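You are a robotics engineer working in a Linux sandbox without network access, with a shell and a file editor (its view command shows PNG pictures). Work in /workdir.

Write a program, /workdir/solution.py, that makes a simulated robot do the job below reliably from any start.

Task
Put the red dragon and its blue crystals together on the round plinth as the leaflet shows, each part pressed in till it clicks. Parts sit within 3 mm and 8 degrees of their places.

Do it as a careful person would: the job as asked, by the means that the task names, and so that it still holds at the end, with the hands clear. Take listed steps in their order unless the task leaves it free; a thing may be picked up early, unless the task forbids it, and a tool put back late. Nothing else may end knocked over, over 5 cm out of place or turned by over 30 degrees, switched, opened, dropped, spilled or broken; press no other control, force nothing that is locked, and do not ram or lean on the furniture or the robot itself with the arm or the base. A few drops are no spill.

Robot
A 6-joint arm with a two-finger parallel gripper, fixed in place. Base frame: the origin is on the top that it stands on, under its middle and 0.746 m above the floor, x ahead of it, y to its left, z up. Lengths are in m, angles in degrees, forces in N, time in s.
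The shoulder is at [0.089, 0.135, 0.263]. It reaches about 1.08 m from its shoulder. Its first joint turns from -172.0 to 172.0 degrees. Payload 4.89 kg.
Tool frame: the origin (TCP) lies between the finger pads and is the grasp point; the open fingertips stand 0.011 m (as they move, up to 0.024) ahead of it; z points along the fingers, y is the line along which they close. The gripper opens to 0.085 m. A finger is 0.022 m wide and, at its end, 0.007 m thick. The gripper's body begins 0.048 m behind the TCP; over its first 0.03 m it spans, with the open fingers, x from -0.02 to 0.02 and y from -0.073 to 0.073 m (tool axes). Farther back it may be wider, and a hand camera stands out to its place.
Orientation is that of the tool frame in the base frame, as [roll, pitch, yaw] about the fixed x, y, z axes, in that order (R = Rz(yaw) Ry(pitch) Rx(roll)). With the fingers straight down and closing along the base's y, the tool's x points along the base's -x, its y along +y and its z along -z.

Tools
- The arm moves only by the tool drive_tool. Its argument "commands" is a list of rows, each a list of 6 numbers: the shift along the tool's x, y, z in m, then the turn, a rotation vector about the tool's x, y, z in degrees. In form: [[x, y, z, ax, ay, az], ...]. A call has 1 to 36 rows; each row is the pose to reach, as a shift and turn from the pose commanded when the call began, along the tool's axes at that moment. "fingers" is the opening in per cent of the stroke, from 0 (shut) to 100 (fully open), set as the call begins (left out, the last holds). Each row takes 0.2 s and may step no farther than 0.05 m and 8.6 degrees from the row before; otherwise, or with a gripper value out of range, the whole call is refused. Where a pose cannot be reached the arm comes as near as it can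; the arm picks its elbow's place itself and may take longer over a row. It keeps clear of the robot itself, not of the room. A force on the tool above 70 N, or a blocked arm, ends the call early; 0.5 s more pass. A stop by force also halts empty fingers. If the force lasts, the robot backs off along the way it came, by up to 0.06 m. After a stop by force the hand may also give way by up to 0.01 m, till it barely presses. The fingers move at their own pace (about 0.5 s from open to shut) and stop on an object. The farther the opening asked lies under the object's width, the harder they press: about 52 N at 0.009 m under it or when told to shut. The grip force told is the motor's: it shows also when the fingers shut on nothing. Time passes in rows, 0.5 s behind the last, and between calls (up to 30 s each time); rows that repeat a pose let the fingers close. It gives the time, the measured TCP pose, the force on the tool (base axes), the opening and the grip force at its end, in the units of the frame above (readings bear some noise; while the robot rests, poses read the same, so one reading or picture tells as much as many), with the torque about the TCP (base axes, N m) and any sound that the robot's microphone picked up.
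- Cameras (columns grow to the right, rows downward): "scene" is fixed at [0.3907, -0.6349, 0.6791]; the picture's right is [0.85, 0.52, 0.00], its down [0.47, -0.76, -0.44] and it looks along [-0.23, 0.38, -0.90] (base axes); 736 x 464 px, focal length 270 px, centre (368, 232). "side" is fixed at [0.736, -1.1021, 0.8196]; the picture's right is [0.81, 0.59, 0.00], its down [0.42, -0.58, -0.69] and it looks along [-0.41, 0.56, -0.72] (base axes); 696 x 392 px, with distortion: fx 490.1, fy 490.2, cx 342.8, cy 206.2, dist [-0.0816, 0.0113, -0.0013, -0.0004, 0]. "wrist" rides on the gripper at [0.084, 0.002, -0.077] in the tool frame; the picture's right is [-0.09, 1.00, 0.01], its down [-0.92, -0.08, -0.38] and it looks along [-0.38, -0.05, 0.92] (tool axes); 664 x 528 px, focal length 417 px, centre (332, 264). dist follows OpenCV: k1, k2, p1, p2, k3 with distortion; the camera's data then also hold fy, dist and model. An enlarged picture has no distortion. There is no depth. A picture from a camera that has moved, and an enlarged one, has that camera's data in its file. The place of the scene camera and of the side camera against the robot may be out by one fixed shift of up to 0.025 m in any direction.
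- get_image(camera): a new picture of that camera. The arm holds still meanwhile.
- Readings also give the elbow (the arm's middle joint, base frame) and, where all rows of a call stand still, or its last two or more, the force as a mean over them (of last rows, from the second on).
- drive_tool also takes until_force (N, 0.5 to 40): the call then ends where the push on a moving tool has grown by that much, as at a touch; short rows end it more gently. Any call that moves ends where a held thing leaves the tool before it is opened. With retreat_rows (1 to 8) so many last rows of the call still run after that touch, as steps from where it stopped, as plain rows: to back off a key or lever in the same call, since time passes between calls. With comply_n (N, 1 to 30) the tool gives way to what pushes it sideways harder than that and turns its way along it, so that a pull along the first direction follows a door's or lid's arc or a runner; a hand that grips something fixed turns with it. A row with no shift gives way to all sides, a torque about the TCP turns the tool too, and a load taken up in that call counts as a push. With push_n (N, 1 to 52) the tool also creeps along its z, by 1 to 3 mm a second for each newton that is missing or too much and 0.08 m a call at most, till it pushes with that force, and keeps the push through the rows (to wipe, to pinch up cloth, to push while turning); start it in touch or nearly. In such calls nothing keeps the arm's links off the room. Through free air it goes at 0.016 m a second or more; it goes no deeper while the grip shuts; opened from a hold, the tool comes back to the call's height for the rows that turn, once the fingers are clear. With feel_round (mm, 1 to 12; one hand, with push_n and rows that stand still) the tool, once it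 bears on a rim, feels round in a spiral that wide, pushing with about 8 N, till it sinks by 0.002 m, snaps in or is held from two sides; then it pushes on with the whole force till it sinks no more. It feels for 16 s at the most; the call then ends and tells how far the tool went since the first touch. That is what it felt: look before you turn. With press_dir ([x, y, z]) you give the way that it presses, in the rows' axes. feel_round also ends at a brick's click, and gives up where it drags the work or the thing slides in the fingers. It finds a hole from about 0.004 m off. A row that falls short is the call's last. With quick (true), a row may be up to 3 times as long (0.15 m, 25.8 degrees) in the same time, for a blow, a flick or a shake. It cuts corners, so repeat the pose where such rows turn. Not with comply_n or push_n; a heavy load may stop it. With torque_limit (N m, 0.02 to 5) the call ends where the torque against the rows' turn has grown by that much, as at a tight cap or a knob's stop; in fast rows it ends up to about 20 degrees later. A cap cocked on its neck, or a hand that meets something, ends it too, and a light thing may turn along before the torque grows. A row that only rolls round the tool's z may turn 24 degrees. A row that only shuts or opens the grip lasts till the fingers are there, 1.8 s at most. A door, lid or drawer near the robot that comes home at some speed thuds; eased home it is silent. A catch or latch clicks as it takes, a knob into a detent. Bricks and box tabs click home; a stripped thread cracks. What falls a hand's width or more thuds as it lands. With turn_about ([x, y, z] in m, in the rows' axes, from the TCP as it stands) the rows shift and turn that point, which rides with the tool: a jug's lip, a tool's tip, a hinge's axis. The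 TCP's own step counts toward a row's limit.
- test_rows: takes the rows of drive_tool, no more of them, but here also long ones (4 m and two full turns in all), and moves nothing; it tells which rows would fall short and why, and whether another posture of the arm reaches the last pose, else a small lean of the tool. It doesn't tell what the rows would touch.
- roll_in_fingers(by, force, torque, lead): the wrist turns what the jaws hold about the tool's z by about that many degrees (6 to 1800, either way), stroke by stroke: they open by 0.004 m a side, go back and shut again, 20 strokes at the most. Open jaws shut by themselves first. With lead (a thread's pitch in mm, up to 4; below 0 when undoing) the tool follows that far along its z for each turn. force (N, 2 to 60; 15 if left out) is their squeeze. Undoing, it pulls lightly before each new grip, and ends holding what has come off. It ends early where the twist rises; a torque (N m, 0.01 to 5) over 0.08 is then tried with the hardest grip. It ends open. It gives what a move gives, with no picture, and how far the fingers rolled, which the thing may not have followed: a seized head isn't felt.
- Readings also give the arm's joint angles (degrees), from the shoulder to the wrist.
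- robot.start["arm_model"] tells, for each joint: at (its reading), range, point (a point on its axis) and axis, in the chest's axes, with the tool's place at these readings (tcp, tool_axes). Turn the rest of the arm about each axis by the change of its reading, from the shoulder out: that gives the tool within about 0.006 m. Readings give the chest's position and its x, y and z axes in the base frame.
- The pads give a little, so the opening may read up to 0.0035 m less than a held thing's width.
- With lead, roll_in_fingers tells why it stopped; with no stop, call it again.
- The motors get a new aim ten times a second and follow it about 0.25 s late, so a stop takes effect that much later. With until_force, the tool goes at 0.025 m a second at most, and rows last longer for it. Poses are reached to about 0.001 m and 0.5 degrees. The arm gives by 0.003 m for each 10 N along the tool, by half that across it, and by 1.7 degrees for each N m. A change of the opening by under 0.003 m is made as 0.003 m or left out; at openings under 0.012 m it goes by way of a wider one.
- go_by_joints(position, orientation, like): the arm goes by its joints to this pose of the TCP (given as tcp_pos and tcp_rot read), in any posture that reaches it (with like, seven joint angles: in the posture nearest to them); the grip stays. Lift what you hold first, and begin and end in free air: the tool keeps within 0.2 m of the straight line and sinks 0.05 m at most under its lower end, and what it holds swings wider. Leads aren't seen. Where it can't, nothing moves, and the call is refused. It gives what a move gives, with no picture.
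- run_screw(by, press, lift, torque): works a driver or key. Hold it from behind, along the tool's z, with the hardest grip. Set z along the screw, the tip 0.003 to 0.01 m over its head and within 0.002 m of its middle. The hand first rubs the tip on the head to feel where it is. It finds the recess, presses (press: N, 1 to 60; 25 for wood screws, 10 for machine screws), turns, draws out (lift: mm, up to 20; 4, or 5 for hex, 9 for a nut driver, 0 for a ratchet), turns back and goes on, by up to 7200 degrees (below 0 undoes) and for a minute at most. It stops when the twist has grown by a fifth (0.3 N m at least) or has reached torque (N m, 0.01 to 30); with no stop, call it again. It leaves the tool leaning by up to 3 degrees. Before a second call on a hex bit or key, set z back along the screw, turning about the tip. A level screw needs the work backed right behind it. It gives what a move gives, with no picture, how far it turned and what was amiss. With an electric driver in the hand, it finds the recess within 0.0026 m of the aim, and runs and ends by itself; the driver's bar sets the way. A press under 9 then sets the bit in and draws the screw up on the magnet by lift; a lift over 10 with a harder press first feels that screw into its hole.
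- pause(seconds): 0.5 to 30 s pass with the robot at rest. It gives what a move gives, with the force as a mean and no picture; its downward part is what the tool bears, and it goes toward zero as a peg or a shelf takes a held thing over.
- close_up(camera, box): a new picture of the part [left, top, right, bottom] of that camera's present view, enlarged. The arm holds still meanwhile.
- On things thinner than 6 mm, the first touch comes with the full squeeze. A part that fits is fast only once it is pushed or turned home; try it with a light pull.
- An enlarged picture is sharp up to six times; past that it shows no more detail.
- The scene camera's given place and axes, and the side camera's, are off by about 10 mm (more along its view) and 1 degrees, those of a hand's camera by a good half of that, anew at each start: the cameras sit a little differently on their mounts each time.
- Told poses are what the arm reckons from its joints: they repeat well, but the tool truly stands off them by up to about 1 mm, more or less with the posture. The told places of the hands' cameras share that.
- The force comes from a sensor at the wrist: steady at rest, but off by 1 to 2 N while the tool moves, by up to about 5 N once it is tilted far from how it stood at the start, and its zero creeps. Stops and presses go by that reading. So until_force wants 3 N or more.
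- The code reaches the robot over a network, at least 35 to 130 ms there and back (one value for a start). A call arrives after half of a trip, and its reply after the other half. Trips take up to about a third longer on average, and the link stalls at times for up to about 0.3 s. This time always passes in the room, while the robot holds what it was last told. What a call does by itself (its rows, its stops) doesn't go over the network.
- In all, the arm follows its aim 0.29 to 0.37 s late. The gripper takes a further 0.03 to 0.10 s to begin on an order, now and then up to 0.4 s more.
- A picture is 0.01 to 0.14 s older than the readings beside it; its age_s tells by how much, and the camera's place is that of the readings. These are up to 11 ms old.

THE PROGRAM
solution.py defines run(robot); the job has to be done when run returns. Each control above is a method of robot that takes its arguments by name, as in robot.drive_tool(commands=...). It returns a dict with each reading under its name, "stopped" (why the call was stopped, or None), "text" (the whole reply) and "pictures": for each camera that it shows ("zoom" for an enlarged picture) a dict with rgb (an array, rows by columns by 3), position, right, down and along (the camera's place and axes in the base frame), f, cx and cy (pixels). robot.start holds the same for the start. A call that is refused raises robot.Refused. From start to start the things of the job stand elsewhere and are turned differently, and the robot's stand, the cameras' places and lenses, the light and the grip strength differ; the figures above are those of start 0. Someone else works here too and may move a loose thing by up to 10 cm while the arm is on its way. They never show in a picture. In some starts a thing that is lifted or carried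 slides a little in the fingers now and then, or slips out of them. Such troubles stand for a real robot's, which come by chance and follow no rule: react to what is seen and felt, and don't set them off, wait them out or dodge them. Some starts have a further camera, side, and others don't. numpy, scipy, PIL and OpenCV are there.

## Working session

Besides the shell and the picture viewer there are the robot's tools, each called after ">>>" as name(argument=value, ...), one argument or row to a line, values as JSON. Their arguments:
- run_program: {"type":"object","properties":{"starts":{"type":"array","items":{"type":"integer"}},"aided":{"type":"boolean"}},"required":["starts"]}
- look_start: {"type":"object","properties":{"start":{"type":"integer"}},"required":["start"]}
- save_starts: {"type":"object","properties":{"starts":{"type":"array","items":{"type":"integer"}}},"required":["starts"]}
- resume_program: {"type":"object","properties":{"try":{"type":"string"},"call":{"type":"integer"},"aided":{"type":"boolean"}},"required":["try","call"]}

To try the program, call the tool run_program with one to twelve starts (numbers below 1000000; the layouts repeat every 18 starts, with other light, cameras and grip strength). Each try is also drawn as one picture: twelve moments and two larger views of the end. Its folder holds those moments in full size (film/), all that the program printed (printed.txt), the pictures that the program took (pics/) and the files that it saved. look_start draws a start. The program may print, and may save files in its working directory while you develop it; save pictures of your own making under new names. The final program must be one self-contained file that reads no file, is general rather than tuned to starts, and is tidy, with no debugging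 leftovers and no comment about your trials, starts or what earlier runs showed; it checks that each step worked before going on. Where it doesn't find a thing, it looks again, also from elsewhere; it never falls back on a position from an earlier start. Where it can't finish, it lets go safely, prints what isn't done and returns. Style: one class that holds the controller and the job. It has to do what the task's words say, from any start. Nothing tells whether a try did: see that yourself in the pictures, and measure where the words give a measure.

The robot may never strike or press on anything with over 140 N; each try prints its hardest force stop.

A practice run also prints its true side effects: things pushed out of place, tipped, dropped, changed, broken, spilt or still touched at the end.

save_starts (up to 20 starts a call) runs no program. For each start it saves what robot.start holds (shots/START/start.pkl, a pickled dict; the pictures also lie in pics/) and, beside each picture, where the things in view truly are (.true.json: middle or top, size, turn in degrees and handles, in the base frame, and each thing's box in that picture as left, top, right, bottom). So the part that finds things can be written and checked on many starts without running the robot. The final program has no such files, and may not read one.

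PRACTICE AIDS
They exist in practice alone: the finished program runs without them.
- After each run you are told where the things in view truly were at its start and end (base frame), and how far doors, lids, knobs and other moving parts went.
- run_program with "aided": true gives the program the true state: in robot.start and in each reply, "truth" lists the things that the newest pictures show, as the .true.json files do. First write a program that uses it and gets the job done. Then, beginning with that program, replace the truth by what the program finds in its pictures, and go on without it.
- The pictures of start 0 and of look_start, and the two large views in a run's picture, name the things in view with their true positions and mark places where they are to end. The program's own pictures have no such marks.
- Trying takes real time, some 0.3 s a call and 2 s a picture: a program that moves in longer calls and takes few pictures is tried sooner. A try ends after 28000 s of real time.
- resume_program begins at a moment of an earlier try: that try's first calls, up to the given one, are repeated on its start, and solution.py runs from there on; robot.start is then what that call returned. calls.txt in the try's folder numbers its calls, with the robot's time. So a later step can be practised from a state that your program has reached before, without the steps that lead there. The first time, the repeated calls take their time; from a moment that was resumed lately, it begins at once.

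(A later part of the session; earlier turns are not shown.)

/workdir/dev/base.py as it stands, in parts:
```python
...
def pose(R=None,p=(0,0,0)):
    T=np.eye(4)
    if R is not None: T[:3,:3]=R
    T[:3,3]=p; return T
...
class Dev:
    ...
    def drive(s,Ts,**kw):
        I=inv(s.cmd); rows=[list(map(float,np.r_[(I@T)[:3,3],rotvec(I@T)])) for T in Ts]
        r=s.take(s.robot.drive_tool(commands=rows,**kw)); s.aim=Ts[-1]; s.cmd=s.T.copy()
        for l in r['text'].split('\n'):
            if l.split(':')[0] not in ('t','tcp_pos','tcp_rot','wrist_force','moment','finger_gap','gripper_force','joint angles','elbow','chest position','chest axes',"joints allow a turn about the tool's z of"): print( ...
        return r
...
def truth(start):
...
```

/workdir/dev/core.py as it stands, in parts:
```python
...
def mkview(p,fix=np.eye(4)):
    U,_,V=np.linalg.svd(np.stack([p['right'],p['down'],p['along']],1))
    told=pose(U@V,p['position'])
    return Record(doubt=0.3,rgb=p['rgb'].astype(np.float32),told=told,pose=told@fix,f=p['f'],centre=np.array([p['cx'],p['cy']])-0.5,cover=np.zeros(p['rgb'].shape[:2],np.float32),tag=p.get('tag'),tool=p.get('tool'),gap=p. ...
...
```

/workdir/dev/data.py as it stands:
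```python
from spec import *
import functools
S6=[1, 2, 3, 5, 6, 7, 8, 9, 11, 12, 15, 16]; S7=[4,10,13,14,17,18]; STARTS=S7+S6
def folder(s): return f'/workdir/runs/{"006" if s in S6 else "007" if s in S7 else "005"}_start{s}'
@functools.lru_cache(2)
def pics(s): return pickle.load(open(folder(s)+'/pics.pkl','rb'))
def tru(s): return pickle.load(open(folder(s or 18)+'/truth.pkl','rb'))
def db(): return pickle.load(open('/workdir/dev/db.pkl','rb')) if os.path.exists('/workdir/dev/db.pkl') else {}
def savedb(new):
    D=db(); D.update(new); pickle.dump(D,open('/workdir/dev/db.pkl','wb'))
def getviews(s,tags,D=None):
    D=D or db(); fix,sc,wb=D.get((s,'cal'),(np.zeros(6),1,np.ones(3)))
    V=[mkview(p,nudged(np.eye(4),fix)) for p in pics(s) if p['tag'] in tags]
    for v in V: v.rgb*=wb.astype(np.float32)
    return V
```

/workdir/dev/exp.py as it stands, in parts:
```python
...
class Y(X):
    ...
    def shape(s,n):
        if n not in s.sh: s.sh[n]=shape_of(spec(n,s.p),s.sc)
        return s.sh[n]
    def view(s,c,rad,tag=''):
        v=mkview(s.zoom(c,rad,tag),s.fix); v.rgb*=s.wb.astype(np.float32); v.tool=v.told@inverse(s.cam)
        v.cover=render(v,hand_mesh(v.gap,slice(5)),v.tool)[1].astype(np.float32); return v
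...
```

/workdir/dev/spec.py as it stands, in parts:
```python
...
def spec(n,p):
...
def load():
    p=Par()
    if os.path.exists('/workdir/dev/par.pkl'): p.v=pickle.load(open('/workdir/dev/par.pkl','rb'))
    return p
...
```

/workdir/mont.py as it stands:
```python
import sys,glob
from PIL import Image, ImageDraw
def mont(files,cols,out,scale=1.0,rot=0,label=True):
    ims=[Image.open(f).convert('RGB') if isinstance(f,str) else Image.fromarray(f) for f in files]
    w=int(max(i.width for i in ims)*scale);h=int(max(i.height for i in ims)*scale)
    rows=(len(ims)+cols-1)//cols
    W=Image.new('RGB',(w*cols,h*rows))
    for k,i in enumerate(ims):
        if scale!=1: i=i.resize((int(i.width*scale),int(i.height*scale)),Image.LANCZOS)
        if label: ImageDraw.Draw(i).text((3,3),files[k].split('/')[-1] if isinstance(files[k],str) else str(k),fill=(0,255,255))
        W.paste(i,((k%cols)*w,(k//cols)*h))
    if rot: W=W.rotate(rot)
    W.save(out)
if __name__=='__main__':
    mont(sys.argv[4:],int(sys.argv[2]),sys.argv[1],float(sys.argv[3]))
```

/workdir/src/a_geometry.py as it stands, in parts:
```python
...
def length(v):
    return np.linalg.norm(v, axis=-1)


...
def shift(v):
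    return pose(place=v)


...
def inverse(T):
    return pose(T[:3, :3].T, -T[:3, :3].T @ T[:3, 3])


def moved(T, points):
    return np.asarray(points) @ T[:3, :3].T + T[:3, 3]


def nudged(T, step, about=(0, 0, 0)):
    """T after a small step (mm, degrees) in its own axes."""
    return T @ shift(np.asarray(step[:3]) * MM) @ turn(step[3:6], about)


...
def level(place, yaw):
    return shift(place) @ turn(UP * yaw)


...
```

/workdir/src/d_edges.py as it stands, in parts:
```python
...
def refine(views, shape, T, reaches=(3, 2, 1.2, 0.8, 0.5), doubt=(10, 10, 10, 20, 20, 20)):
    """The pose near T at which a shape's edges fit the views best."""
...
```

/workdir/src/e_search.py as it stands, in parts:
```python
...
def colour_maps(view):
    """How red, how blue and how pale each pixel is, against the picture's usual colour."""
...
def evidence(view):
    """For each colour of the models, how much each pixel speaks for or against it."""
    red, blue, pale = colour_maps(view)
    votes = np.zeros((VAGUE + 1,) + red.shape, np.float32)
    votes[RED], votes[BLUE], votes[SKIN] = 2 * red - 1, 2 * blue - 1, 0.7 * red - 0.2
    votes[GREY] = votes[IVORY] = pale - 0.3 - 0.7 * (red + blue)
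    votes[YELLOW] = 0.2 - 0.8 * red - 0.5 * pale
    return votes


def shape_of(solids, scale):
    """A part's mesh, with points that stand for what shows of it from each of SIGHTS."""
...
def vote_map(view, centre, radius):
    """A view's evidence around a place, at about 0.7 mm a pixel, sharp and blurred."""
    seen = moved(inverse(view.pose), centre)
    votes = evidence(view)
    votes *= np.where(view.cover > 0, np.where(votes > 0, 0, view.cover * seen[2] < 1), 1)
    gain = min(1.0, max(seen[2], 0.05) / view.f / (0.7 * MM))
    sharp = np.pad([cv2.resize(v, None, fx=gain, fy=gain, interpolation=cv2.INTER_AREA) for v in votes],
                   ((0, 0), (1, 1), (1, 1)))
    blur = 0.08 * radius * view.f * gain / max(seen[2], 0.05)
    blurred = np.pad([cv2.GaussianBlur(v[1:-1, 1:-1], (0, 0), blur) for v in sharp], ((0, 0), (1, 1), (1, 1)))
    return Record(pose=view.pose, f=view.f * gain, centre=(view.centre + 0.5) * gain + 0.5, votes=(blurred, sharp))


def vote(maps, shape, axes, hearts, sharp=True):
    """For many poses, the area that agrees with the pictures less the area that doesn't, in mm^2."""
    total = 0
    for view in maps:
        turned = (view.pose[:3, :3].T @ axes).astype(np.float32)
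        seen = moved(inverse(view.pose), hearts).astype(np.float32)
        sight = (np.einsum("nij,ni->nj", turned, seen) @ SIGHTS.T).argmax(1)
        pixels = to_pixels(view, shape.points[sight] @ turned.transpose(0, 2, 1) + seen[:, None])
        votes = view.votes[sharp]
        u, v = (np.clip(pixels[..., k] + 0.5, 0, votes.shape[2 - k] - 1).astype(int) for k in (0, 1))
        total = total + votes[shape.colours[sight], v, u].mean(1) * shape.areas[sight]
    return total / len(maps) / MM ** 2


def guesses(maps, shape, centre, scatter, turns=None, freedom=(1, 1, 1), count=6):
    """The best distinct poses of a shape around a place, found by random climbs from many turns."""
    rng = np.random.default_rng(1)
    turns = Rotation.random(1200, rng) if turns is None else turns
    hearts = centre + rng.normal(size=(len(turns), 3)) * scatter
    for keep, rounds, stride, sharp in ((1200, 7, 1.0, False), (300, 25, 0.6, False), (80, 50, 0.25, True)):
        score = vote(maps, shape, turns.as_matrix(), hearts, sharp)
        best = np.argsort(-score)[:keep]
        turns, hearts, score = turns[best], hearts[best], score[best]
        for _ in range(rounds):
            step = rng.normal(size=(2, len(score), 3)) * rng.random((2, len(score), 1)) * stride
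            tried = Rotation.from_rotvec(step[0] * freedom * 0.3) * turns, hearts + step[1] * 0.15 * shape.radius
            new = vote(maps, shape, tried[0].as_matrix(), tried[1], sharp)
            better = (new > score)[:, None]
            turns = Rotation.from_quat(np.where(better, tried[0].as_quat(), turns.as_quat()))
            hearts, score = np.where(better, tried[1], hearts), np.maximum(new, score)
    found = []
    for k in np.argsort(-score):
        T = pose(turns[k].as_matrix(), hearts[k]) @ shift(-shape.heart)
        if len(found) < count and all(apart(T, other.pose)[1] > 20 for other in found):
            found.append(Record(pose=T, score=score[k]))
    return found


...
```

```bash
cd /workdir && python3 - <<'E'
s=open('src/e_search.py').read()
s=s.replace("pale - 0.3 - 0.7 * (red + blue)","0.4 * pale - 0.2 - 0.8 * (red + blue)")
s=s.replace("better = (new > score)[:, None]","new[length(tried[1] - centre) > 3 * scatter + 0.4 * shape.radius] = -np.inf\n            better = (new > score)[:, None]")
open('src/e_search.py','w').write(s)
s=open('dev/base.py').read()
s=s.replace("('t','tcp_pos',","('t','mean force','tcp_pos',")
open('dev/base.py','w').write(s)
E
```

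```text
(no output)
```

>>> resume_program(
  try="013_start18",
  call=58,
  aided=true,
)

```text
start 18: the program crashed; ended at 79 s after 9 calls; force stops 0; side effects: none; picture: runs/015_start18/film.png
truly, at the start (base frame, m): dragon plinth middle [0.149, -0.537, 0.008], turned 158.0 degrees; crystal cluster middle [0.377, -0.507, 0.005], turned 117.0 degrees; dragon body middle [0.361, -0.82, 0.02], turned 142.0 degrees; dragon tail middle [0.431, -0.669, 0.016], turned 95.0 degrees; dragon wing middle [0.171, -0.807, 0.064], turned 90.0 degrees; dragon wing middle [0.171, -0.321, 0.064], turned 90.0 degrees; dragon neck middle [0.313, -0.276, 0.004], turned -128.0 degrees; dragon head middle [0.459, -0.502, 0.004], turned 18.0 degrees
truly, at the end (base frame, m): dragon plinth middle [0.149, -0.537, 0.008], turned 158.0 degrees; crystal cluster middle [0.139, -0.476, 0.042], turned 68.0 degrees; dragon body middle [0.32, -0.569, 0.031], turned -105.0 degrees; dragon tail middle [0.431, -0.669, 0.016], turned 95.0 degrees; dragon wing middle [0.171, -0.807, 0.064], turned 90.0 degrees; dragon wing middle [0.17, -0.322, 0.064], turned 90.0 degrees; dragon neck middle [0.313, -0.276, 0.004], turned -128.0 degrees; dragon head middle [0.459, -0.502, 0.004], turned 18.0 degrees; leaflet middle [-0.076, -0.509, 0.122], turned 89.0 degrees
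crystal 2 0.2473227944926058
found [-33.9  13.3  28.2] [79.1 74.1 34.4]
Traceback (most recent call last):
  File "solution.py", line 7, in run
    d.over(C@G,fingers=op/0.00085); d.line(shift(UP*0.02)@C@G); d.line(C@G,step=0.005,until_force=5); d.grip(0); d.say('grip'); d.up(0.12); G=d.inhand(n,G)
    ~~~~~~^^^^^^^^^^^^^^^^^^^^^^^^
  File "/workdir/dev/exp.py", line 20, in over
    s.go(shift(UP*(z-T[2,3]))@T,**kw)
    ~~~~^^^^^^^^^^^^^^^^^^^^^^^^^^^^^
  File "/workdir/dev/exp.py", line 11, in go
    a,b=joints_at(s.T),joints_at(T); assert joint_room(b)>-3,b
                                            ^^^^^^^^^^^^^^^^
AssertionError: [-130.3619   56.1858  117.7416  339.8784   16.3381  -86.3691]
```

```bash
cd /workdir && head -52 runs/015_start18/printed.txt
```

```text
crystal 2 0.2473227944926058
found [-33.9  13.3  28.2] [79.1 74.1 34.4]
Traceback (most recent call last):
  File "solution.py", line 7, in run
    d.over(C@G,fingers=op/0.00085); d.line(shift(UP*0.02)@C@G); d.line(C@G,step=0.005,until_force=5); d.grip(0); d.say('grip'); d.up(0.12); G=d.inhand(n,G)
    ~~~~~~^^^^^^^^^^^^^^^^^^^^^^^^
  File "/workdir/dev/exp.py", line 20, in over
    s.go(shift(UP*(z-T[2,3]))@T,**kw)
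    ~~~~^^^^^^^^^^^^^^^^^^^^^^^^^^^^^
  File "/workdir/dev/exp.py", line 11, in go
    a,b=joints_at(s.T),joints_at(T); assert joint_room(b)>-3,b
                                            ^^^^^^^^^^^^^^^^
AssertionError: [-130.3619   56.1858  117.7416  339.8784   16.3381  -86.3691]
```

```bash
cd /workdir && ls runs/015_start18/pics/ | tail; cd dev; python3 - <<'E'
from exp import *
from PIL import Image
ims=[]
for f in sorted(glob.glob('../runs/015_start18/pics/*zoom*.png'))[-2:]:
    v=Record(rgb=np.array(Image.open(f).convert('RGB')).astype(np.float32)); ims+=[v.rgb.astype(np.uint8),(np.stack(colour_maps(v),-1)[...,[0,2,1]]*255).astype(np.uint8)]
mont(ims,4,'../v/a.png',0.6)
E
```

```text
072_wrist.json
072_wrist.png
073_scene.json
073_scene.png
078_zoom.json
078_zoom.png
081_zoom.json
081_zoom.png
```

View /workdir/v/a.png

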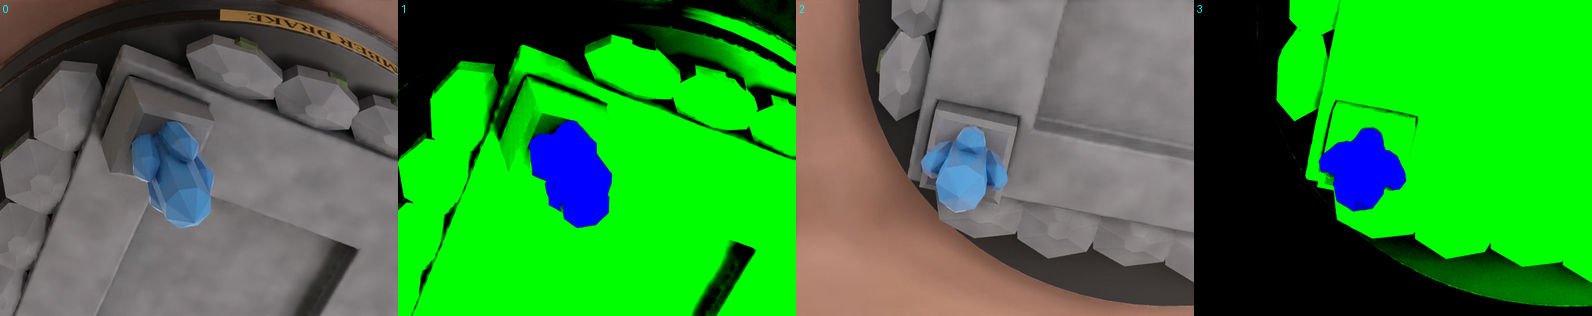

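```bash
cd /workdir/dev; cat >> core.py <<'E'
def loadpic(f):
    import json
    from PIL import Image
    j=json.load(open(f[:-4]+'.json')); j['rgb']=np.array(Image.open(f).convert('RGB')); return j
E
cat ../runs/015_start18/pics/078_zoom.json; python3 - <<'E'
from exp import *
D=db(); fix,sc,wb=D[18,'cal']; V=[mkview(loadpic(f),nudged(np.eye(4),fix)) for f in sorted(glob.glob('../runs/015_start18/pics/*zoom*.png'))[-2:]]
sh=shape_of(spec('crystal',load()),sc); c=np.array([0.139,-0.476,0.042]); S=D[18,'plinth']@shift(np.array([37.73,-51.33,23])*MM*sc)
maps=[vote_map(v,c,sh.radius) for v in V]
for sharp in (0,1): print(vote(maps,sh,S[None,:3,:3],moved(S,sh.heart)[None],sharp))
for g in guesses(maps,sh,c,0.004): print(g.score,g.pose[2,:3],refine(V,sh,g.pose).share)
r=refine(V,sh,S); print(r.share,inverse(S)@r.pose, sh.heart)
E
```

```text
{"position": [0.1451, -0.3444, 0.2653], "right": [0.9997, -0.0025, -0.0239], "down": [0.0099, -0.8628, 0.5055], "along": [-0.0219, -0.5056, -0.8625], "f": 1797.1, "cx": 334.2, "cy": 259.7, "age_s": 0.026}[-5.7148]
[3.9473]
346.7189409734551 [-0.8101 -0.4783 -0.3391] 0.24719648951730863
334.08586873541856 [ 0.2147 -0.8526 -0.4765] 0.2267290691627665
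333.55464308214715 [ 0.6557  0.7207 -0.2251] 0.186
328.7240737764979 [-0.2755  0.8952 -0.3502] 0.24109447599380485
327.3640216962515 [ 0.8935  0.376  -0.2454] 0.22233250620347395
326.0134424911296 [ 0.0162 -0.3023  0.9531] 0.9330049261083744
0.38636363636363635 [[ 0.9999 -0.0134 -0.007   0.0002]
 [ 0.0132  0.9994 -0.0313 -0.0001]
 [ 0.0074  0.0312  0.9995  0.001 ]
 [ 0.      0.      0.      1.    ]] [-0.     -0.      0.0322]
```

```bash
cd /workdir && python3 - <<'E'
s=open('src/e_search.py').read()
s=s.replace("* gain + 0.5, votes=(blurred, sharp))","* gain + 0.5, depth=seen[2],\n                  votes=(blurred, sharp))")
s=s.replace(".mean(1) * shape.areas[sight]",".mean(1) * shape.areas[sight] * (view.depth / seen[:, 2]) ** 2").replace("count=6","count=10")
open('src/e_search.py','w').write(s)
E
```

```text
(no output)
```

>>> resume_program(
  try="013_start18",
  call=58,
  aided=true,
)

```text
start 18: the program ran to its end; ended at 218 s after 120 calls; force stops 0; side effects: none; picture: runs/016_start18/film.png
truly, at the start (base frame, m): dragon plinth middle [0.149, -0.537, 0.008], turned 158.0 degrees; crystal cluster middle [0.377, -0.507, 0.005], turned 117.0 degrees; dragon body middle [0.361, -0.82, 0.02], turned 142.0 degrees; dragon tail middle [0.431, -0.669, 0.016], turned 95.0 degrees; dragon wing middle [0.171, -0.807, 0.064], turned 90.0 degrees; dragon wing middle [0.171, -0.321, 0.064], turned 90.0 degrees; dragon neck middle [0.313, -0.276, 0.004], turned -128.0 degrees; dragon head middle [0.459, -0.502, 0.004], turned 18.0 degrees
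truly, at the end (base frame, m): dragon plinth middle [0.149, -0.537, 0.008], turned 158.0 degrees; crystal cluster middle [0.134, -0.475, 0.04], turned 67.0 degrees; dragon body middle [0.145, -0.545, 0.052], turned 158.0 degrees; dragon tail middle [0.431, -0.669, 0.016], turned 95.0 degrees; dragon wing middle [0.171, -0.807, 0.064], turned 90.0 degrees; dragon wing middle [0.17, -0.322, 0.064], turned 90.0 degrees; dragon neck middle [0.313, -0.276, 0.004], turned -128.0 degrees; dragon head middle [0.459, -0.502, 0.004], turned 18.0 degrees; leaflet middle [-0.076, -0.509, 0.122], turned 89.0 degrees

12 [-0.6  0.7 -6.4] [0.4, 2.4, 12.0]
13 [-0.7  0.8 -6.4] [1.3, 1.7, 14.0]
14 [-0.1  0.7 -6.5] [1.6, 2.3, 16.5]
  > heard: snap 
15 [-0.5  0.4 -7.3] [0.8, 5.6, 18.0]
16 [-0.5  0.3 -7.3] [0.0, 5.3, 20.1]
17 [-0.5  0.3 -7.3] [-0.2, 6.2, 23.0]
18 [-0.5  0.3 -7.4] [0.0, 6.7, 25.8]
19 [-0.5  0.3 -7.4] [0.0, 7.6, 28.6]
20 [-0.5  0.3 -7.4] [0.0, 8.6, 31.5]
21 [-0.5  0.4 -7.4] [2.0, 6.3, 33.7]
22 [-0.5  0.4 -7.4] [0.3, 9.8, 37.2]
23 [-0.5  0.4 -7.4] [2.1, 7.9, 38.9]
24 [-0.5  0.5 -7.4] [0.2, 11.2, 42.4]
25 [-0.6  0.5 -7.4] [2.2, 9.7, 44.7]
26 [-0.6  0.5 -7.4] [2.2, 10.4, 47.2]
hand crystal 0.87 [ 0.3 -0.1  0.7] [0.6 0.1 0.1] [0.31 0.54 0.58 0.64 0.37 0.7 ]
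open t123.1 p [ 133.6 -475.1   49.2] err [ 0.   0.  -0.1] [0. 0. 0.] F [-0.2, 0.2, 0.1] gap 0.0407 0.0   
crystal 2 0.8866336633663366
seat [ 0.1 -0.2 -6.9] [-0.1 -0.  -0.2]
body 3 0.7759971509971509
found [-170.9  -43.8  -27.6] [-0.1 -0.  97.7]
grip t164.3 p [ 318.  -569.3   73.4] err [ 0.  -0.1  0.5] [0.3 0.2 0. ] F [0.0, 0.7, 0.9] gap 0.0429 59.2   
hand body 0.83 [-0.1 -0.3 -0.6] [ 0.1 -0.4  0.1] [0.31 0.31 0.23 0.14 0.16 0.15]
above t173.8 p [ 145.8 -542.4  103. ] err [0.1 0.2 0.3] [ 0.1 -0.2 -0.1] F [0.0, 0.3, -1.5] gap 0.0429 60.0   
0 [0.4 0.1 1.8] [-0.1, 0.3, -1.5]
1 [0.1 0.1 0.2] [0.2, 0.0, -1.3]
2 [-0.   0.1 -0.1] [0.5, 0.1, -0.6]
3 [ 0.1  0.1 -1.8] [0.6, 0.1, -1.0]
4 [ 0.1  0.1 -2.2] [0.5, 0.0, -1.0]
5 [-0.3  0.2 -3.5] [0.0, 0.1, -0.9]
6 [-0.3  0.1 -4.5] [0.1, 0.3, -0.7]
7 [-0.2  0.3 -5.2] [0.1, 0.3, -0.1]
8 [-0.1  0.4 -5.3] [-0.2, 0.5, 2.9]
9 [-0.2  0.6 -5.3] [0.0, 1.0, 5.8]
10 [-0.5  0.7 -5.1] [0.1, 1.4, 8.2]
11 [-0.3  0.7 -5.2] [1.3, 0.7, 10.4]
12 [-0.6  0.7 -5.2] [-0.9, 2.0, 12.7]
13 [-0.7  0.7 -5.2] [1.1, 2.2, 15.2]
14 [-0.7  0.7 -5.2] [1.2, 2.3, 15.4]
15 [-0.7  0.7 -5.3] [1.7, 3.0, 17.6]
16 [-0.7  0.7 -5.4] [1.4, 3.7, 22.6]
  > heard: snap 
17 [-0.5  0.5 -6.5] [0.2, 7.9, 25.3]
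18 [-0.4  0.5 -6.6] [-0.1, 8.4, 28.1]
19 [-0.4  0.5 -6.6] [-0.6, 8.8, 28.4]
20 [-0.4  0.5 -6.6] [-0.4, 8.5, 29.6]
21 [-0.3  0.6 -6.7] [2.2, 5.9, 29.1]
22 [-0.4  0.6 -6.7] [1.8, 7.7, 34.7]
23 [-0.4  0.6 -6.7] [2.0, 8.5, 35.9]
24 [-0.4  0.7 -6.7] [1.8, 8.8, 39.8]
25 [-0.5  0.8 -6.8] [2.3, 9.3, 40.9]
26 [-0.5  0.8 -6.8] [2.0, 9.6, 42.6]
27 [-0.5  0.8 -6.8] [2.1, 11.2, 47.6]
hand body 0.83 [ 0.5 -0.5  0.1] [-0.1 -0.1  0.1] [0.31 0.32 0.22 0.15 0.16 0.14]
open t201.8 p [ 145.9 -543.5   93.8] err [ 0.   0.  -0.1] [0.  0.1 0. ] F [-0.5, 0.4, 0.3] gap 0.0601 0.1   
body 3 0.7274618585298197
seat [ 0.3  0.3 -6.7] [-0.  -0.2 -0. ]
```

```bash
cd /workdir && head -44 runs/016_start18/printed.txt
```

```text
crystal 2 0.9258893280632411
found [ 1.3  0.5 -3.8] [  4.3 -14.9  -0. ]
grip t88.0 p [ 141.7 -476.    51.7] err [0.  0.  0.2] [-0.  -0.1  0. ] F [-0.8, 0.4, 0.7] gap 0.0211 60.4   
hand crystal 0.92 [-0.7 -0.   0.5] [-0.8  0.4  0.2] [0.31 0.51 0.55 0.58 0.33 0.67]
above t95.8 p [ 133.5 -474.4   59.1] err [0.1 0.  0.4] [ 0.1 -0.1  0. ] F [-0.1, 0.4, -0.2] gap 0.0211 60.0   
0 [-0.1  0.1  1.6] [-0.4, 0.6, 0.0]
1 [-0.2 -0.1  0.3] [-0.3, 0.4, 0.0]
2 [-0.1  0.2 -0.3] [-0.2, 0.2, 0.1]
3 [-0.3 -0.  -1.6] [-0.1, 0.2, 0.6]
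4 [-0.1  0.2 -2.7] [0.2, 0.1, -0.2]
5 [-0.4 -0.1 -3.8] [-0.4, 0.2, 0.2]
6 [-0.2  0.1 -4.8] [-0.3, -0.4, 0.3]
7 [-0.6  0.2 -5.9] [-0.3, -0.1, 0.2]
8 [-0.6  0.2 -6.1] [-0.3, 0.1, 0.4]
9 [-0.7  0.3 -6.2] [-0.4, 0.6, 3.6]
10 [-0.7  0.5 -6.3] [-0.3, 0.9, 6.1]
11 [-0.5  0.6 -6.3] [0.8, 0.1, 8.6]
12 [-0.6  0.7 -6.4] [0.4, 2.4, 12.0]
13 [-0.7  0.8 -6.4] [1.3, 1.7, 14.0]
14 [-0.1  0.7 -6.5] [1.6, 2.3, 16.5]
  > heard: snap 
15 [-0.5  0.4 -7.3] [0.8, 5.6, 18.0]
16 [-0.5  0.3 -7.3] [0.0, 5.3, 20.1]
17 [-0.5  0.3 -7.3] [-0.2, 6.2, 23.0]
18 [-0.5  0.3 -7.4] [0.0, 6.7, 25.8]
19 [-0.5  0.3 -7.4] [0.0, 7.6, 28.6]
20 [-0.5  0.3 -7.4] [0.0, 8.6, 31.5]
21 [-0.5  0.4 -7.4] [2.0, 6.3, 33.7]
22 [-0.5  0.4 -7.4] [0.3, 9.8, 37.2]
23 [-0.5  0.4 -7.4] [2.1, 7.9, 38.9]
24 [-0.5  0.5 -7.4] [0.2, 11.2, 42.4]
25 [-0.6  0.5 -7.4] [2.2, 9.7, 44.7]
26 [-0.6  0.5 -7.4] [2.2, 10.4, 47.2]
hand crystal 0.87 [ 0.3 -0.1  0.7] [0.6 0.1 0.1] [0.31 0.54 0.58 0.64 0.37 0.7 ]
open t123.1 p [ 133.6 -475.1   49.2] err [ 0.   0.  -0.1] [0. 0. 0.] F [-0.2, 0.2, 0.1] gap 0.0407 0.0   
crystal 2 0.8866336633663366
seat [ 0.1 -0.2 -6.9] [-0.1 -0.  -0.2]
body 3 0.7759971509971509
found [-170.9  -43.8  -27.6] [-0.1 -0.  97.7]
grip t164.3 p [ 318.  -569.3   73.4] err [ 0.  -0.1  0.5] [0.3 0.2 0. ] F [0.0, 0.7, 0.9] gap 0.0429 59.2   
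hand body 0.83 [-0.1 -0.3 -0.6] [ 0.1 -0.4  0.1] [0.31 0.31 0.23 0.14 0.16 0.15]
above t173.8 p [ 145.8 -542.4  103. ] err [0.1 0.2 0.3] [ 0.1 -0.2 -0.1] F [0.0, 0.3, -1.5] gap 0.0429 60.0   
0 [0.4 0.1 1.8] [-0.1, 0.3, -1.5]
1 [0.1 0.1 0.2] [0.2, 0.0, -1.3]
```

```bash
cd /workdir/dev; tail -1 ../runs/016_start18/calls.txt; python3 - <<'E'
from exp import *
print([q['q'].round().tolist() for q in pics(14) if q['tag']=='crystal'])
for s in range(18):
    t=base.truth(s); t.update({k:v for k,v in tru(s).items() if k not in t}); a,b=np.array(t['wing']['centre']),np.array(t['wing2']['centre']); F=level((a+b)/2*[1,1,0],t['wing']['yaw']); I=inverse(F)
    L=t.get('leaflet'); print(s,t['wing']['yaw'],'base',moved(I,[0,0,0])[:2].round(2),'pl',moved(I,t['plinth']['centre'])[:2].round(2),t['plinth']['size'][0],(moved(I,L['centre']).round(3),L['size'],L['yaw']-t['wing']['yaw']) if L else None, 'tcp0',moved(I,pics(s or 18)[0]['tool'][:3,3]).round(2))
E
```

```text
178 217.5 s close_up
[[-72.0, -11.0, 134.0, 120.0, 94.0, 133.0], [-54.0, -30.0, 151.0, 126.0, 100.0, 60.0], [-67.0, -38.0, 154.0, 123.0, 95.0, -43.0], [-97.0, -20.0, 140.0, 115.0, 88.0, -163.0]]
0 90.0 base [0.56 0.17] pl [0.03 0.02] 0.178 None tcp0 [ 0.13 -0.31  0.28]
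1 129.0 base [0.53 0.03] pl [-0.09 -0.14] 0.161 (array([0.014, 0.244, 0.128]), [0.404, 0.185, 0.255], -11.0) tcp0 [0.03 0.35 0.27]
2 140.0 base [0.59 0.1 ] pl [ 0.08 -0.04] 0.165 (array([-0.025,  0.241,  0.128]), [0.411, 0.188, 0.26], -4.0) tcp0 [-0.02 -0.1   0.33]
3 176.0 base [0.55 0.2 ] pl [ 0.01 -0.05] 0.163 None tcp0 [ 0.24 -0.28  0.25]
4 88.0 base [0.59 0.07] pl [0.02 0.  ] 0.165 (array([0.016, 0.262, 0.135]), [0.437, 0.2, 0.276], 2.0) tcp0 [-0.04 -0.03  0.27]
5 89.0 base [0.55 0.18] pl [-0.   -0.02] 0.161 (array([-0.046,  0.271,  0.139]), [0.453, 0.208, 0.286], 6.0) tcp0 [-0.08  0.08  0.3 ]
6 177.0 base [0.58 0.09] pl [ 0.04 -0.1 ] 0.184 (array([-0.051,  0.277,  0.131]), [0.421, 0.193, 0.266], 2.0) tcp0 [-0.01  0.09  0.34]
7 -50.0 base [-0.58 -0.08] pl [ 0.03 -0.02] 0.161 (array([0.059, 0.233, 0.116]), [0.395, 0.181, 0.25], -10.0) tcp0 [-0.01  0.15  0.25]
8 92.0 base [0.54 0.06] pl [-0.03  0.03] 0.181 (array([-0.016,  0.268,  0.129]), [0.437, 0.2, 0.276], 5.0) tcp0 [ 0.08 -0.02  0.32]
9 94.0 base [0.55 0.1 ] pl [ 0.   -0.07] 0.182 None tcp0 [ 0.09 -0.18  0.28]
10 87.0 base [0.57 0.16] pl [ 0.03 -0.16] 0.171 None tcp0 [ 0.54 -0.58  0.16]
11 -91.0 base [ 0.6  -0.18] pl [ 0.03 -0.15] 0.165 (array([0.03 , 0.256, 0.133]), [0.45, 0.207, 0.284], -4.0) tcp0 [ 0.13 -0.11  0.26]
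12 93.0 base [0.53 0.17] pl [ 0.03 -0.1 ] 0.177 None tcp0 [ 0.16 -0.25  0.28]
13 91.0 base [0.6 0.1] pl [-0.01 -0.13] 0.182 (array([-0.132,  0.25 ,  0.133]), [0.432, 0.198, 0.273], -1.0) tcp0 [0.05 0.04 0.27]
14 94.0 base [0.58 0.09] pl [ 0.01 -0.07] 0.167 None tcp0 [ 0.43 -0.62  0.16]
15 94.0 base [0.57 0.05] pl [ 0.05 -0.13] 0.177 None tcp0 [ 0.19 -0.22  0.27]
16 95.0 base [0.55 0.08] pl [ 0.01 -0.02] 0.174 None tcp0 [ 0.09 -0.23  0.31]
17 86.0 base [0.58 0.13] pl [-0.05 -0.15] 0.17 (array([0.118, 0.27 , 0.123]), [0.405, 0.186, 0.256], 1.0) tcp0 [ 0.   -0.05  0.31]
```

```bash
cd /workdir && ls . src dev runs | head -150 && wc -l src/* dev/*.py && cat src/a_geometry.py src/c_mesh.py
```

```text
.:
__pycache__
dev
mont.py
pics
runs
shots
solution.py
src
start0
v

dev:
__pycache__
base.py
cal0.py
core.py
data.py
db.pkl
e1.py
exp.py
fit0.py
fitcal.py
par.pkl
par_old.pkl
pose0.pkl
pose0b.pkl
refit.py
spec.py
t1.py
t2.py
t3.py
t4.py
t5.py
t6.py
t7.py
t8.py
t9.py
tri0.py

runs:
002_start0
003_start0
005_start0
006_start1
006_start11
006_start12
006_start15
006_start16
006_start2
006_start3
006_start5
006_start6
006_start7
006_start8
006_start9
007_start10
007_start13
007_start14
007_start17
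007_start18
007_start4
008_start18
008_start4
009_start18
010_start18
011_start18
012_start18
013_start18
014_start18
015_start18
016_start18

src:
a_geometry.py
c_mesh.py
d_edges.py
e_search.py
f_calibrate.py
g_arm.py
   79 src/a_geometry.py
  102 src/c_mesh.py
  115 src/d_edges.py
  117 src/e_search.py
   63 src/f_calibrate.py
   78 src/g_arm.py
   84 dev/base.py
   21 dev/cal0.py
   28 dev/core.py
   15 dev/data.py
   24 dev/e1.py
   49 dev/exp.py
   11 dev/fit0.py
   16 dev/fitcal.py
   16 dev/refit.py
  133 dev/spec.py
    6 dev/t1.py
   16 dev/t2.py
   11 dev/t3.py
   16 dev/t4.py
   12 dev/t5.py
   24 dev/t6.py
   11 dev/t7.py
   17 dev/t8.py
   10 dev/t9.py
   73 dev/tri0.py
 1147 total
from types import SimpleNamespace as Record

import cv2
import numpy as np
from scipy import ndimage
from scipy.interpolate import CubicSpline
from scipy.spatial import ConvexHull, cKDTree
from scipy.spatial.transform import Rotation

MM = 0.001
UP = np.array([0.0, 0.0, 1.0])


# ---------------------------------------------------------------- poses

def unit(v):
    v = np.asarray(v, float)
    return v / np.maximum(np.linalg.norm(v, axis=-1, keepdims=True), 1e-12)


def length(v):
    return np.linalg.norm(v, axis=-1)


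def pose(axes=np.eye(3), place=(0, 0, 0)):
    T = np.eye(4)
    T[:3, :3], T[:3, 3] = axes, place
    return T


def shift(v):
    return pose(place=v)


def turn(degrees, about=(0, 0, 0)):
    """The turn by a rotation vector about a point."""
    R = cv2.Rodrigues(np.radians(np.asarray(degrees, float)))[0]
    return pose(R, about - R @ about)


def turn_of(T):
    return Rotation.from_matrix(T[:3, :3]).as_rotvec(degrees=True)


def inverse(T):
    return pose(T[:3, :3].T, -T[:3, :3].T @ T[:3, 3])


def moved(T, points):
    return np.asarray(points) @ T[:3, :3].T + T[:3, 3]


def nudged(T, step, about=(0, 0, 0)):
    """T after a small step (mm, degrees) in its own axes."""
    return T @ shift(np.asarray(step[:3]) * MM) @ turn(step[3:6], about)


def apart(A, B):
    """Distance and angle between two poses."""
    return length(A[:3, 3] - B[:3, 3]), length(turn_of(inverse(A) @ B))


def angle(a, b):
    return np.degrees(np.arccos(np.clip((unit(a) * unit(b)).sum(-1), -1, 1)))


def heading(v):
    return np.degrees(np.arctan2(v[1], v[0]))


def level(place, yaw):
    return shift(place) @ turn(UP * yaw)


def directions(count):
    """Evenly spread unit vectors."""
    k = np.arange(count) + 0.5
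    z, around = 1 - 2 * k / count, k * np.pi * (3 - 5 ** 0.5)
    return np.c_[np.sqrt(1 - z * z) * np.cos(around), np.sqrt(1 - z * z) * np.sin(around), z]
# ---------------------------------------------------------------- meshes

def rings_of(kind, rows):
    """The cross-sections of one solid, each a ring of points."""
    rows = np.array(rows, float)
    corners = np.array([[1, 1, 0], [-1, 1, 0], [-1, -1, 0], [1, -1, 0]])
    if kind == "block":
        return rows[:, None, :3] + corners * np.c_[rows[:, 3:5], rows[:, 2]][:, None]
    if kind == "sheet":
        return np.array([rows - [0, 0.9, 0], rows + [0, 0.9, 0]])
    sides = int(np.clip(4 * round(rows[:, 3].max() ** 0.5 * 1.5), 6, 64))
    around = np.arange(sides) * 2 * np.pi / sides
    circle = corners if kind == "bar" else np.c_[np.cos(around), np.sin(around), 0 * around]
    if kind == "ball":
        down = np.linspace(0.05, np.pi - 0.05, sides // 2 + 2)[:, None, None]
        return rows[0, :3] + rows[0, 3:] * (circle * np.sin(down) + UP * np.cos(down))
    if kind in ("tube", "stack") and len(rows) > 2:
        rows = CubicSpline(np.arange(len(rows)), rows, bc_type="natural")(np.arange(3 * len(rows) - 2) / 3)
    if kind in ("stack", "disc"):
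        return rows[:, None, :3] + circle * rows[:, 3, None, None]
    rings, across = [], np.array([1.0, 0.01, 0.0])
    for row, along in zip(rows, unit(np.gradient(rows[:, :3], axis=0))):
        across = unit(across - along * (across @ along))
        rings.append(row[:3] + circle[:, :1] * across * row[3] + circle[:, 1:2] * np.cross(along, across) * row[-1])
    return np.array(rings)


def mesh_of(solids, scale=1.0):
    """Triangles of a list of solids. Faces between which an edge can show lie in different patches."""
    points, faces, patches, colours = [], [], [], []
    for kind, colour, sides, rows in solids:
        for side in sides:
            rings = rings_of(kind, rows) * [side, 1, 1] * scale * MM
            count, n = rings.shape[:2]
            a = np.arange((count - 1) * n)
            b, fan = a - a % n + (a + 1) % n, np.arange(1, n - 1)
            new = np.r_[np.c_[a, b, b + n], np.c_[a, b + n, a + n], np.c_[0 * fan, fan + 1, fan],
                        np.c_[0 * fan, fan, fan + 1] + len(a)]
            rings = rings.reshape(-1, 3)
            if np.linalg.det(rings[new] - rings.mean(0)).sum() < 0:
                new = new[:, ::-1]
            wall = {"block": a, "disc": a // n}.get(kind, 0 * a) + 2
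            patch = np.r_[wall, wall, 0 * fan, 0 * fan + 1] * (colour not in (HOLE, SKIN))
            faces.append(new + sum(map(len, points)))
            patches.append(patch + len(colours))
            points.append(rings)
            colours += [colour] * (patch.max() + 1)
    return Record(points=np.concatenate(points), faces=np.concatenate(faces), patches=np.concatenate(patches),
                  colours=np.array(colours))


def spread(counts):
    """For runs of these lengths: each element's run, and its place in that run."""
    counts = np.maximum(counts, 0).astype(int)
    run = np.repeat(np.arange(len(counts)), counts)
    return run, np.arange(len(run)) - (np.cumsum(counts) - counts)[run]


def to_pixels(view, seen):
    """Pixels of points that are given in the camera's axes."""
    return seen[..., :2] / np.maximum(seen[..., 2:], 1e-3) * view.f + view.centre


def project(view, points):
    return to_pixels(view, moved(inverse(view.pose), points))


def rays(view, pixels):
    flat = (np.asarray(pixels, float) - view.centre) / view.f
    return np.concatenate([flat, np.ones_like(flat[..., :1])], -1) @ view.pose[:3, :3].T


def on_level(view, pixels, height):
    ray = rays(view, pixels)
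    return view.pose[:3, 3] + ray * (height - view.pose[2, 3]) / np.minimum(ray[..., 2:], -1e-3)


def render(view, mesh, T):
    """For each pixel the face that shows there (-1 for none) and its inverse depth."""
    rows, columns = view.rgb.shape[:2]
    seen = moved(inverse(view.pose) @ T, mesh.points)
    corner = np.c_[to_pixels(view, seen), 1 / np.maximum(seen[:, 2], 1e-3)][mesh.faces]
    normal = np.cross(corner[:, 1] - corner[:, 0], corner[:, 2] - corner[:, 0])
    front = np.flatnonzero((normal[:, 2] < -1e-6) & (corner[:, :, 2].max(1) < 100))
    top = np.ceil(corner[front, :, 1].min(1)).clip(0, rows)
    run, step = spread(np.ceil(corner[front, :, 1].max(1)).clip(0, rows) - top)
    face, v = front[run], top[run] + step
    a = corner[face]
    b = np.roll(a, 1, 1)
    crosses = (a[..., 1] <= v[:, None]) != (b[..., 1] <= v[:, None])
    cut = a[..., 0] + (v[:, None] - a[..., 1]) * (b - a)[..., 0] / np.where(crosses, (b - a)[..., 1], 1)
    left = np.ceil(np.where(crosses, cut, columns).min(1)).clip(0, columns)
    right = np.ceil(np.where(crosses, cut, 0).max(1)).clip(0, columns)
    slope = -normal[face, :2] / normal[face, 2:]
    first = a[:, 0, 2] + slope[:, 0] * (left - a[:, 0, 0]) + slope[:, 1] * (v - a[:, 0, 1])
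    run, step = spread(right - left)
    pixel, near = (v * columns + left).astype(int)[run] + step, first[run] + slope[run, 0] * step
    nearest, shown = np.zeros(rows * columns), np.full(rows * columns, -1)
    np.maximum.at(nearest, pixel, near)
    wins = near == nearest[pixel]
    shown[pixel[wins]] = face[run[wins]]
    return shown.reshape(rows, columns), nearest.reshape(rows, columns)
```

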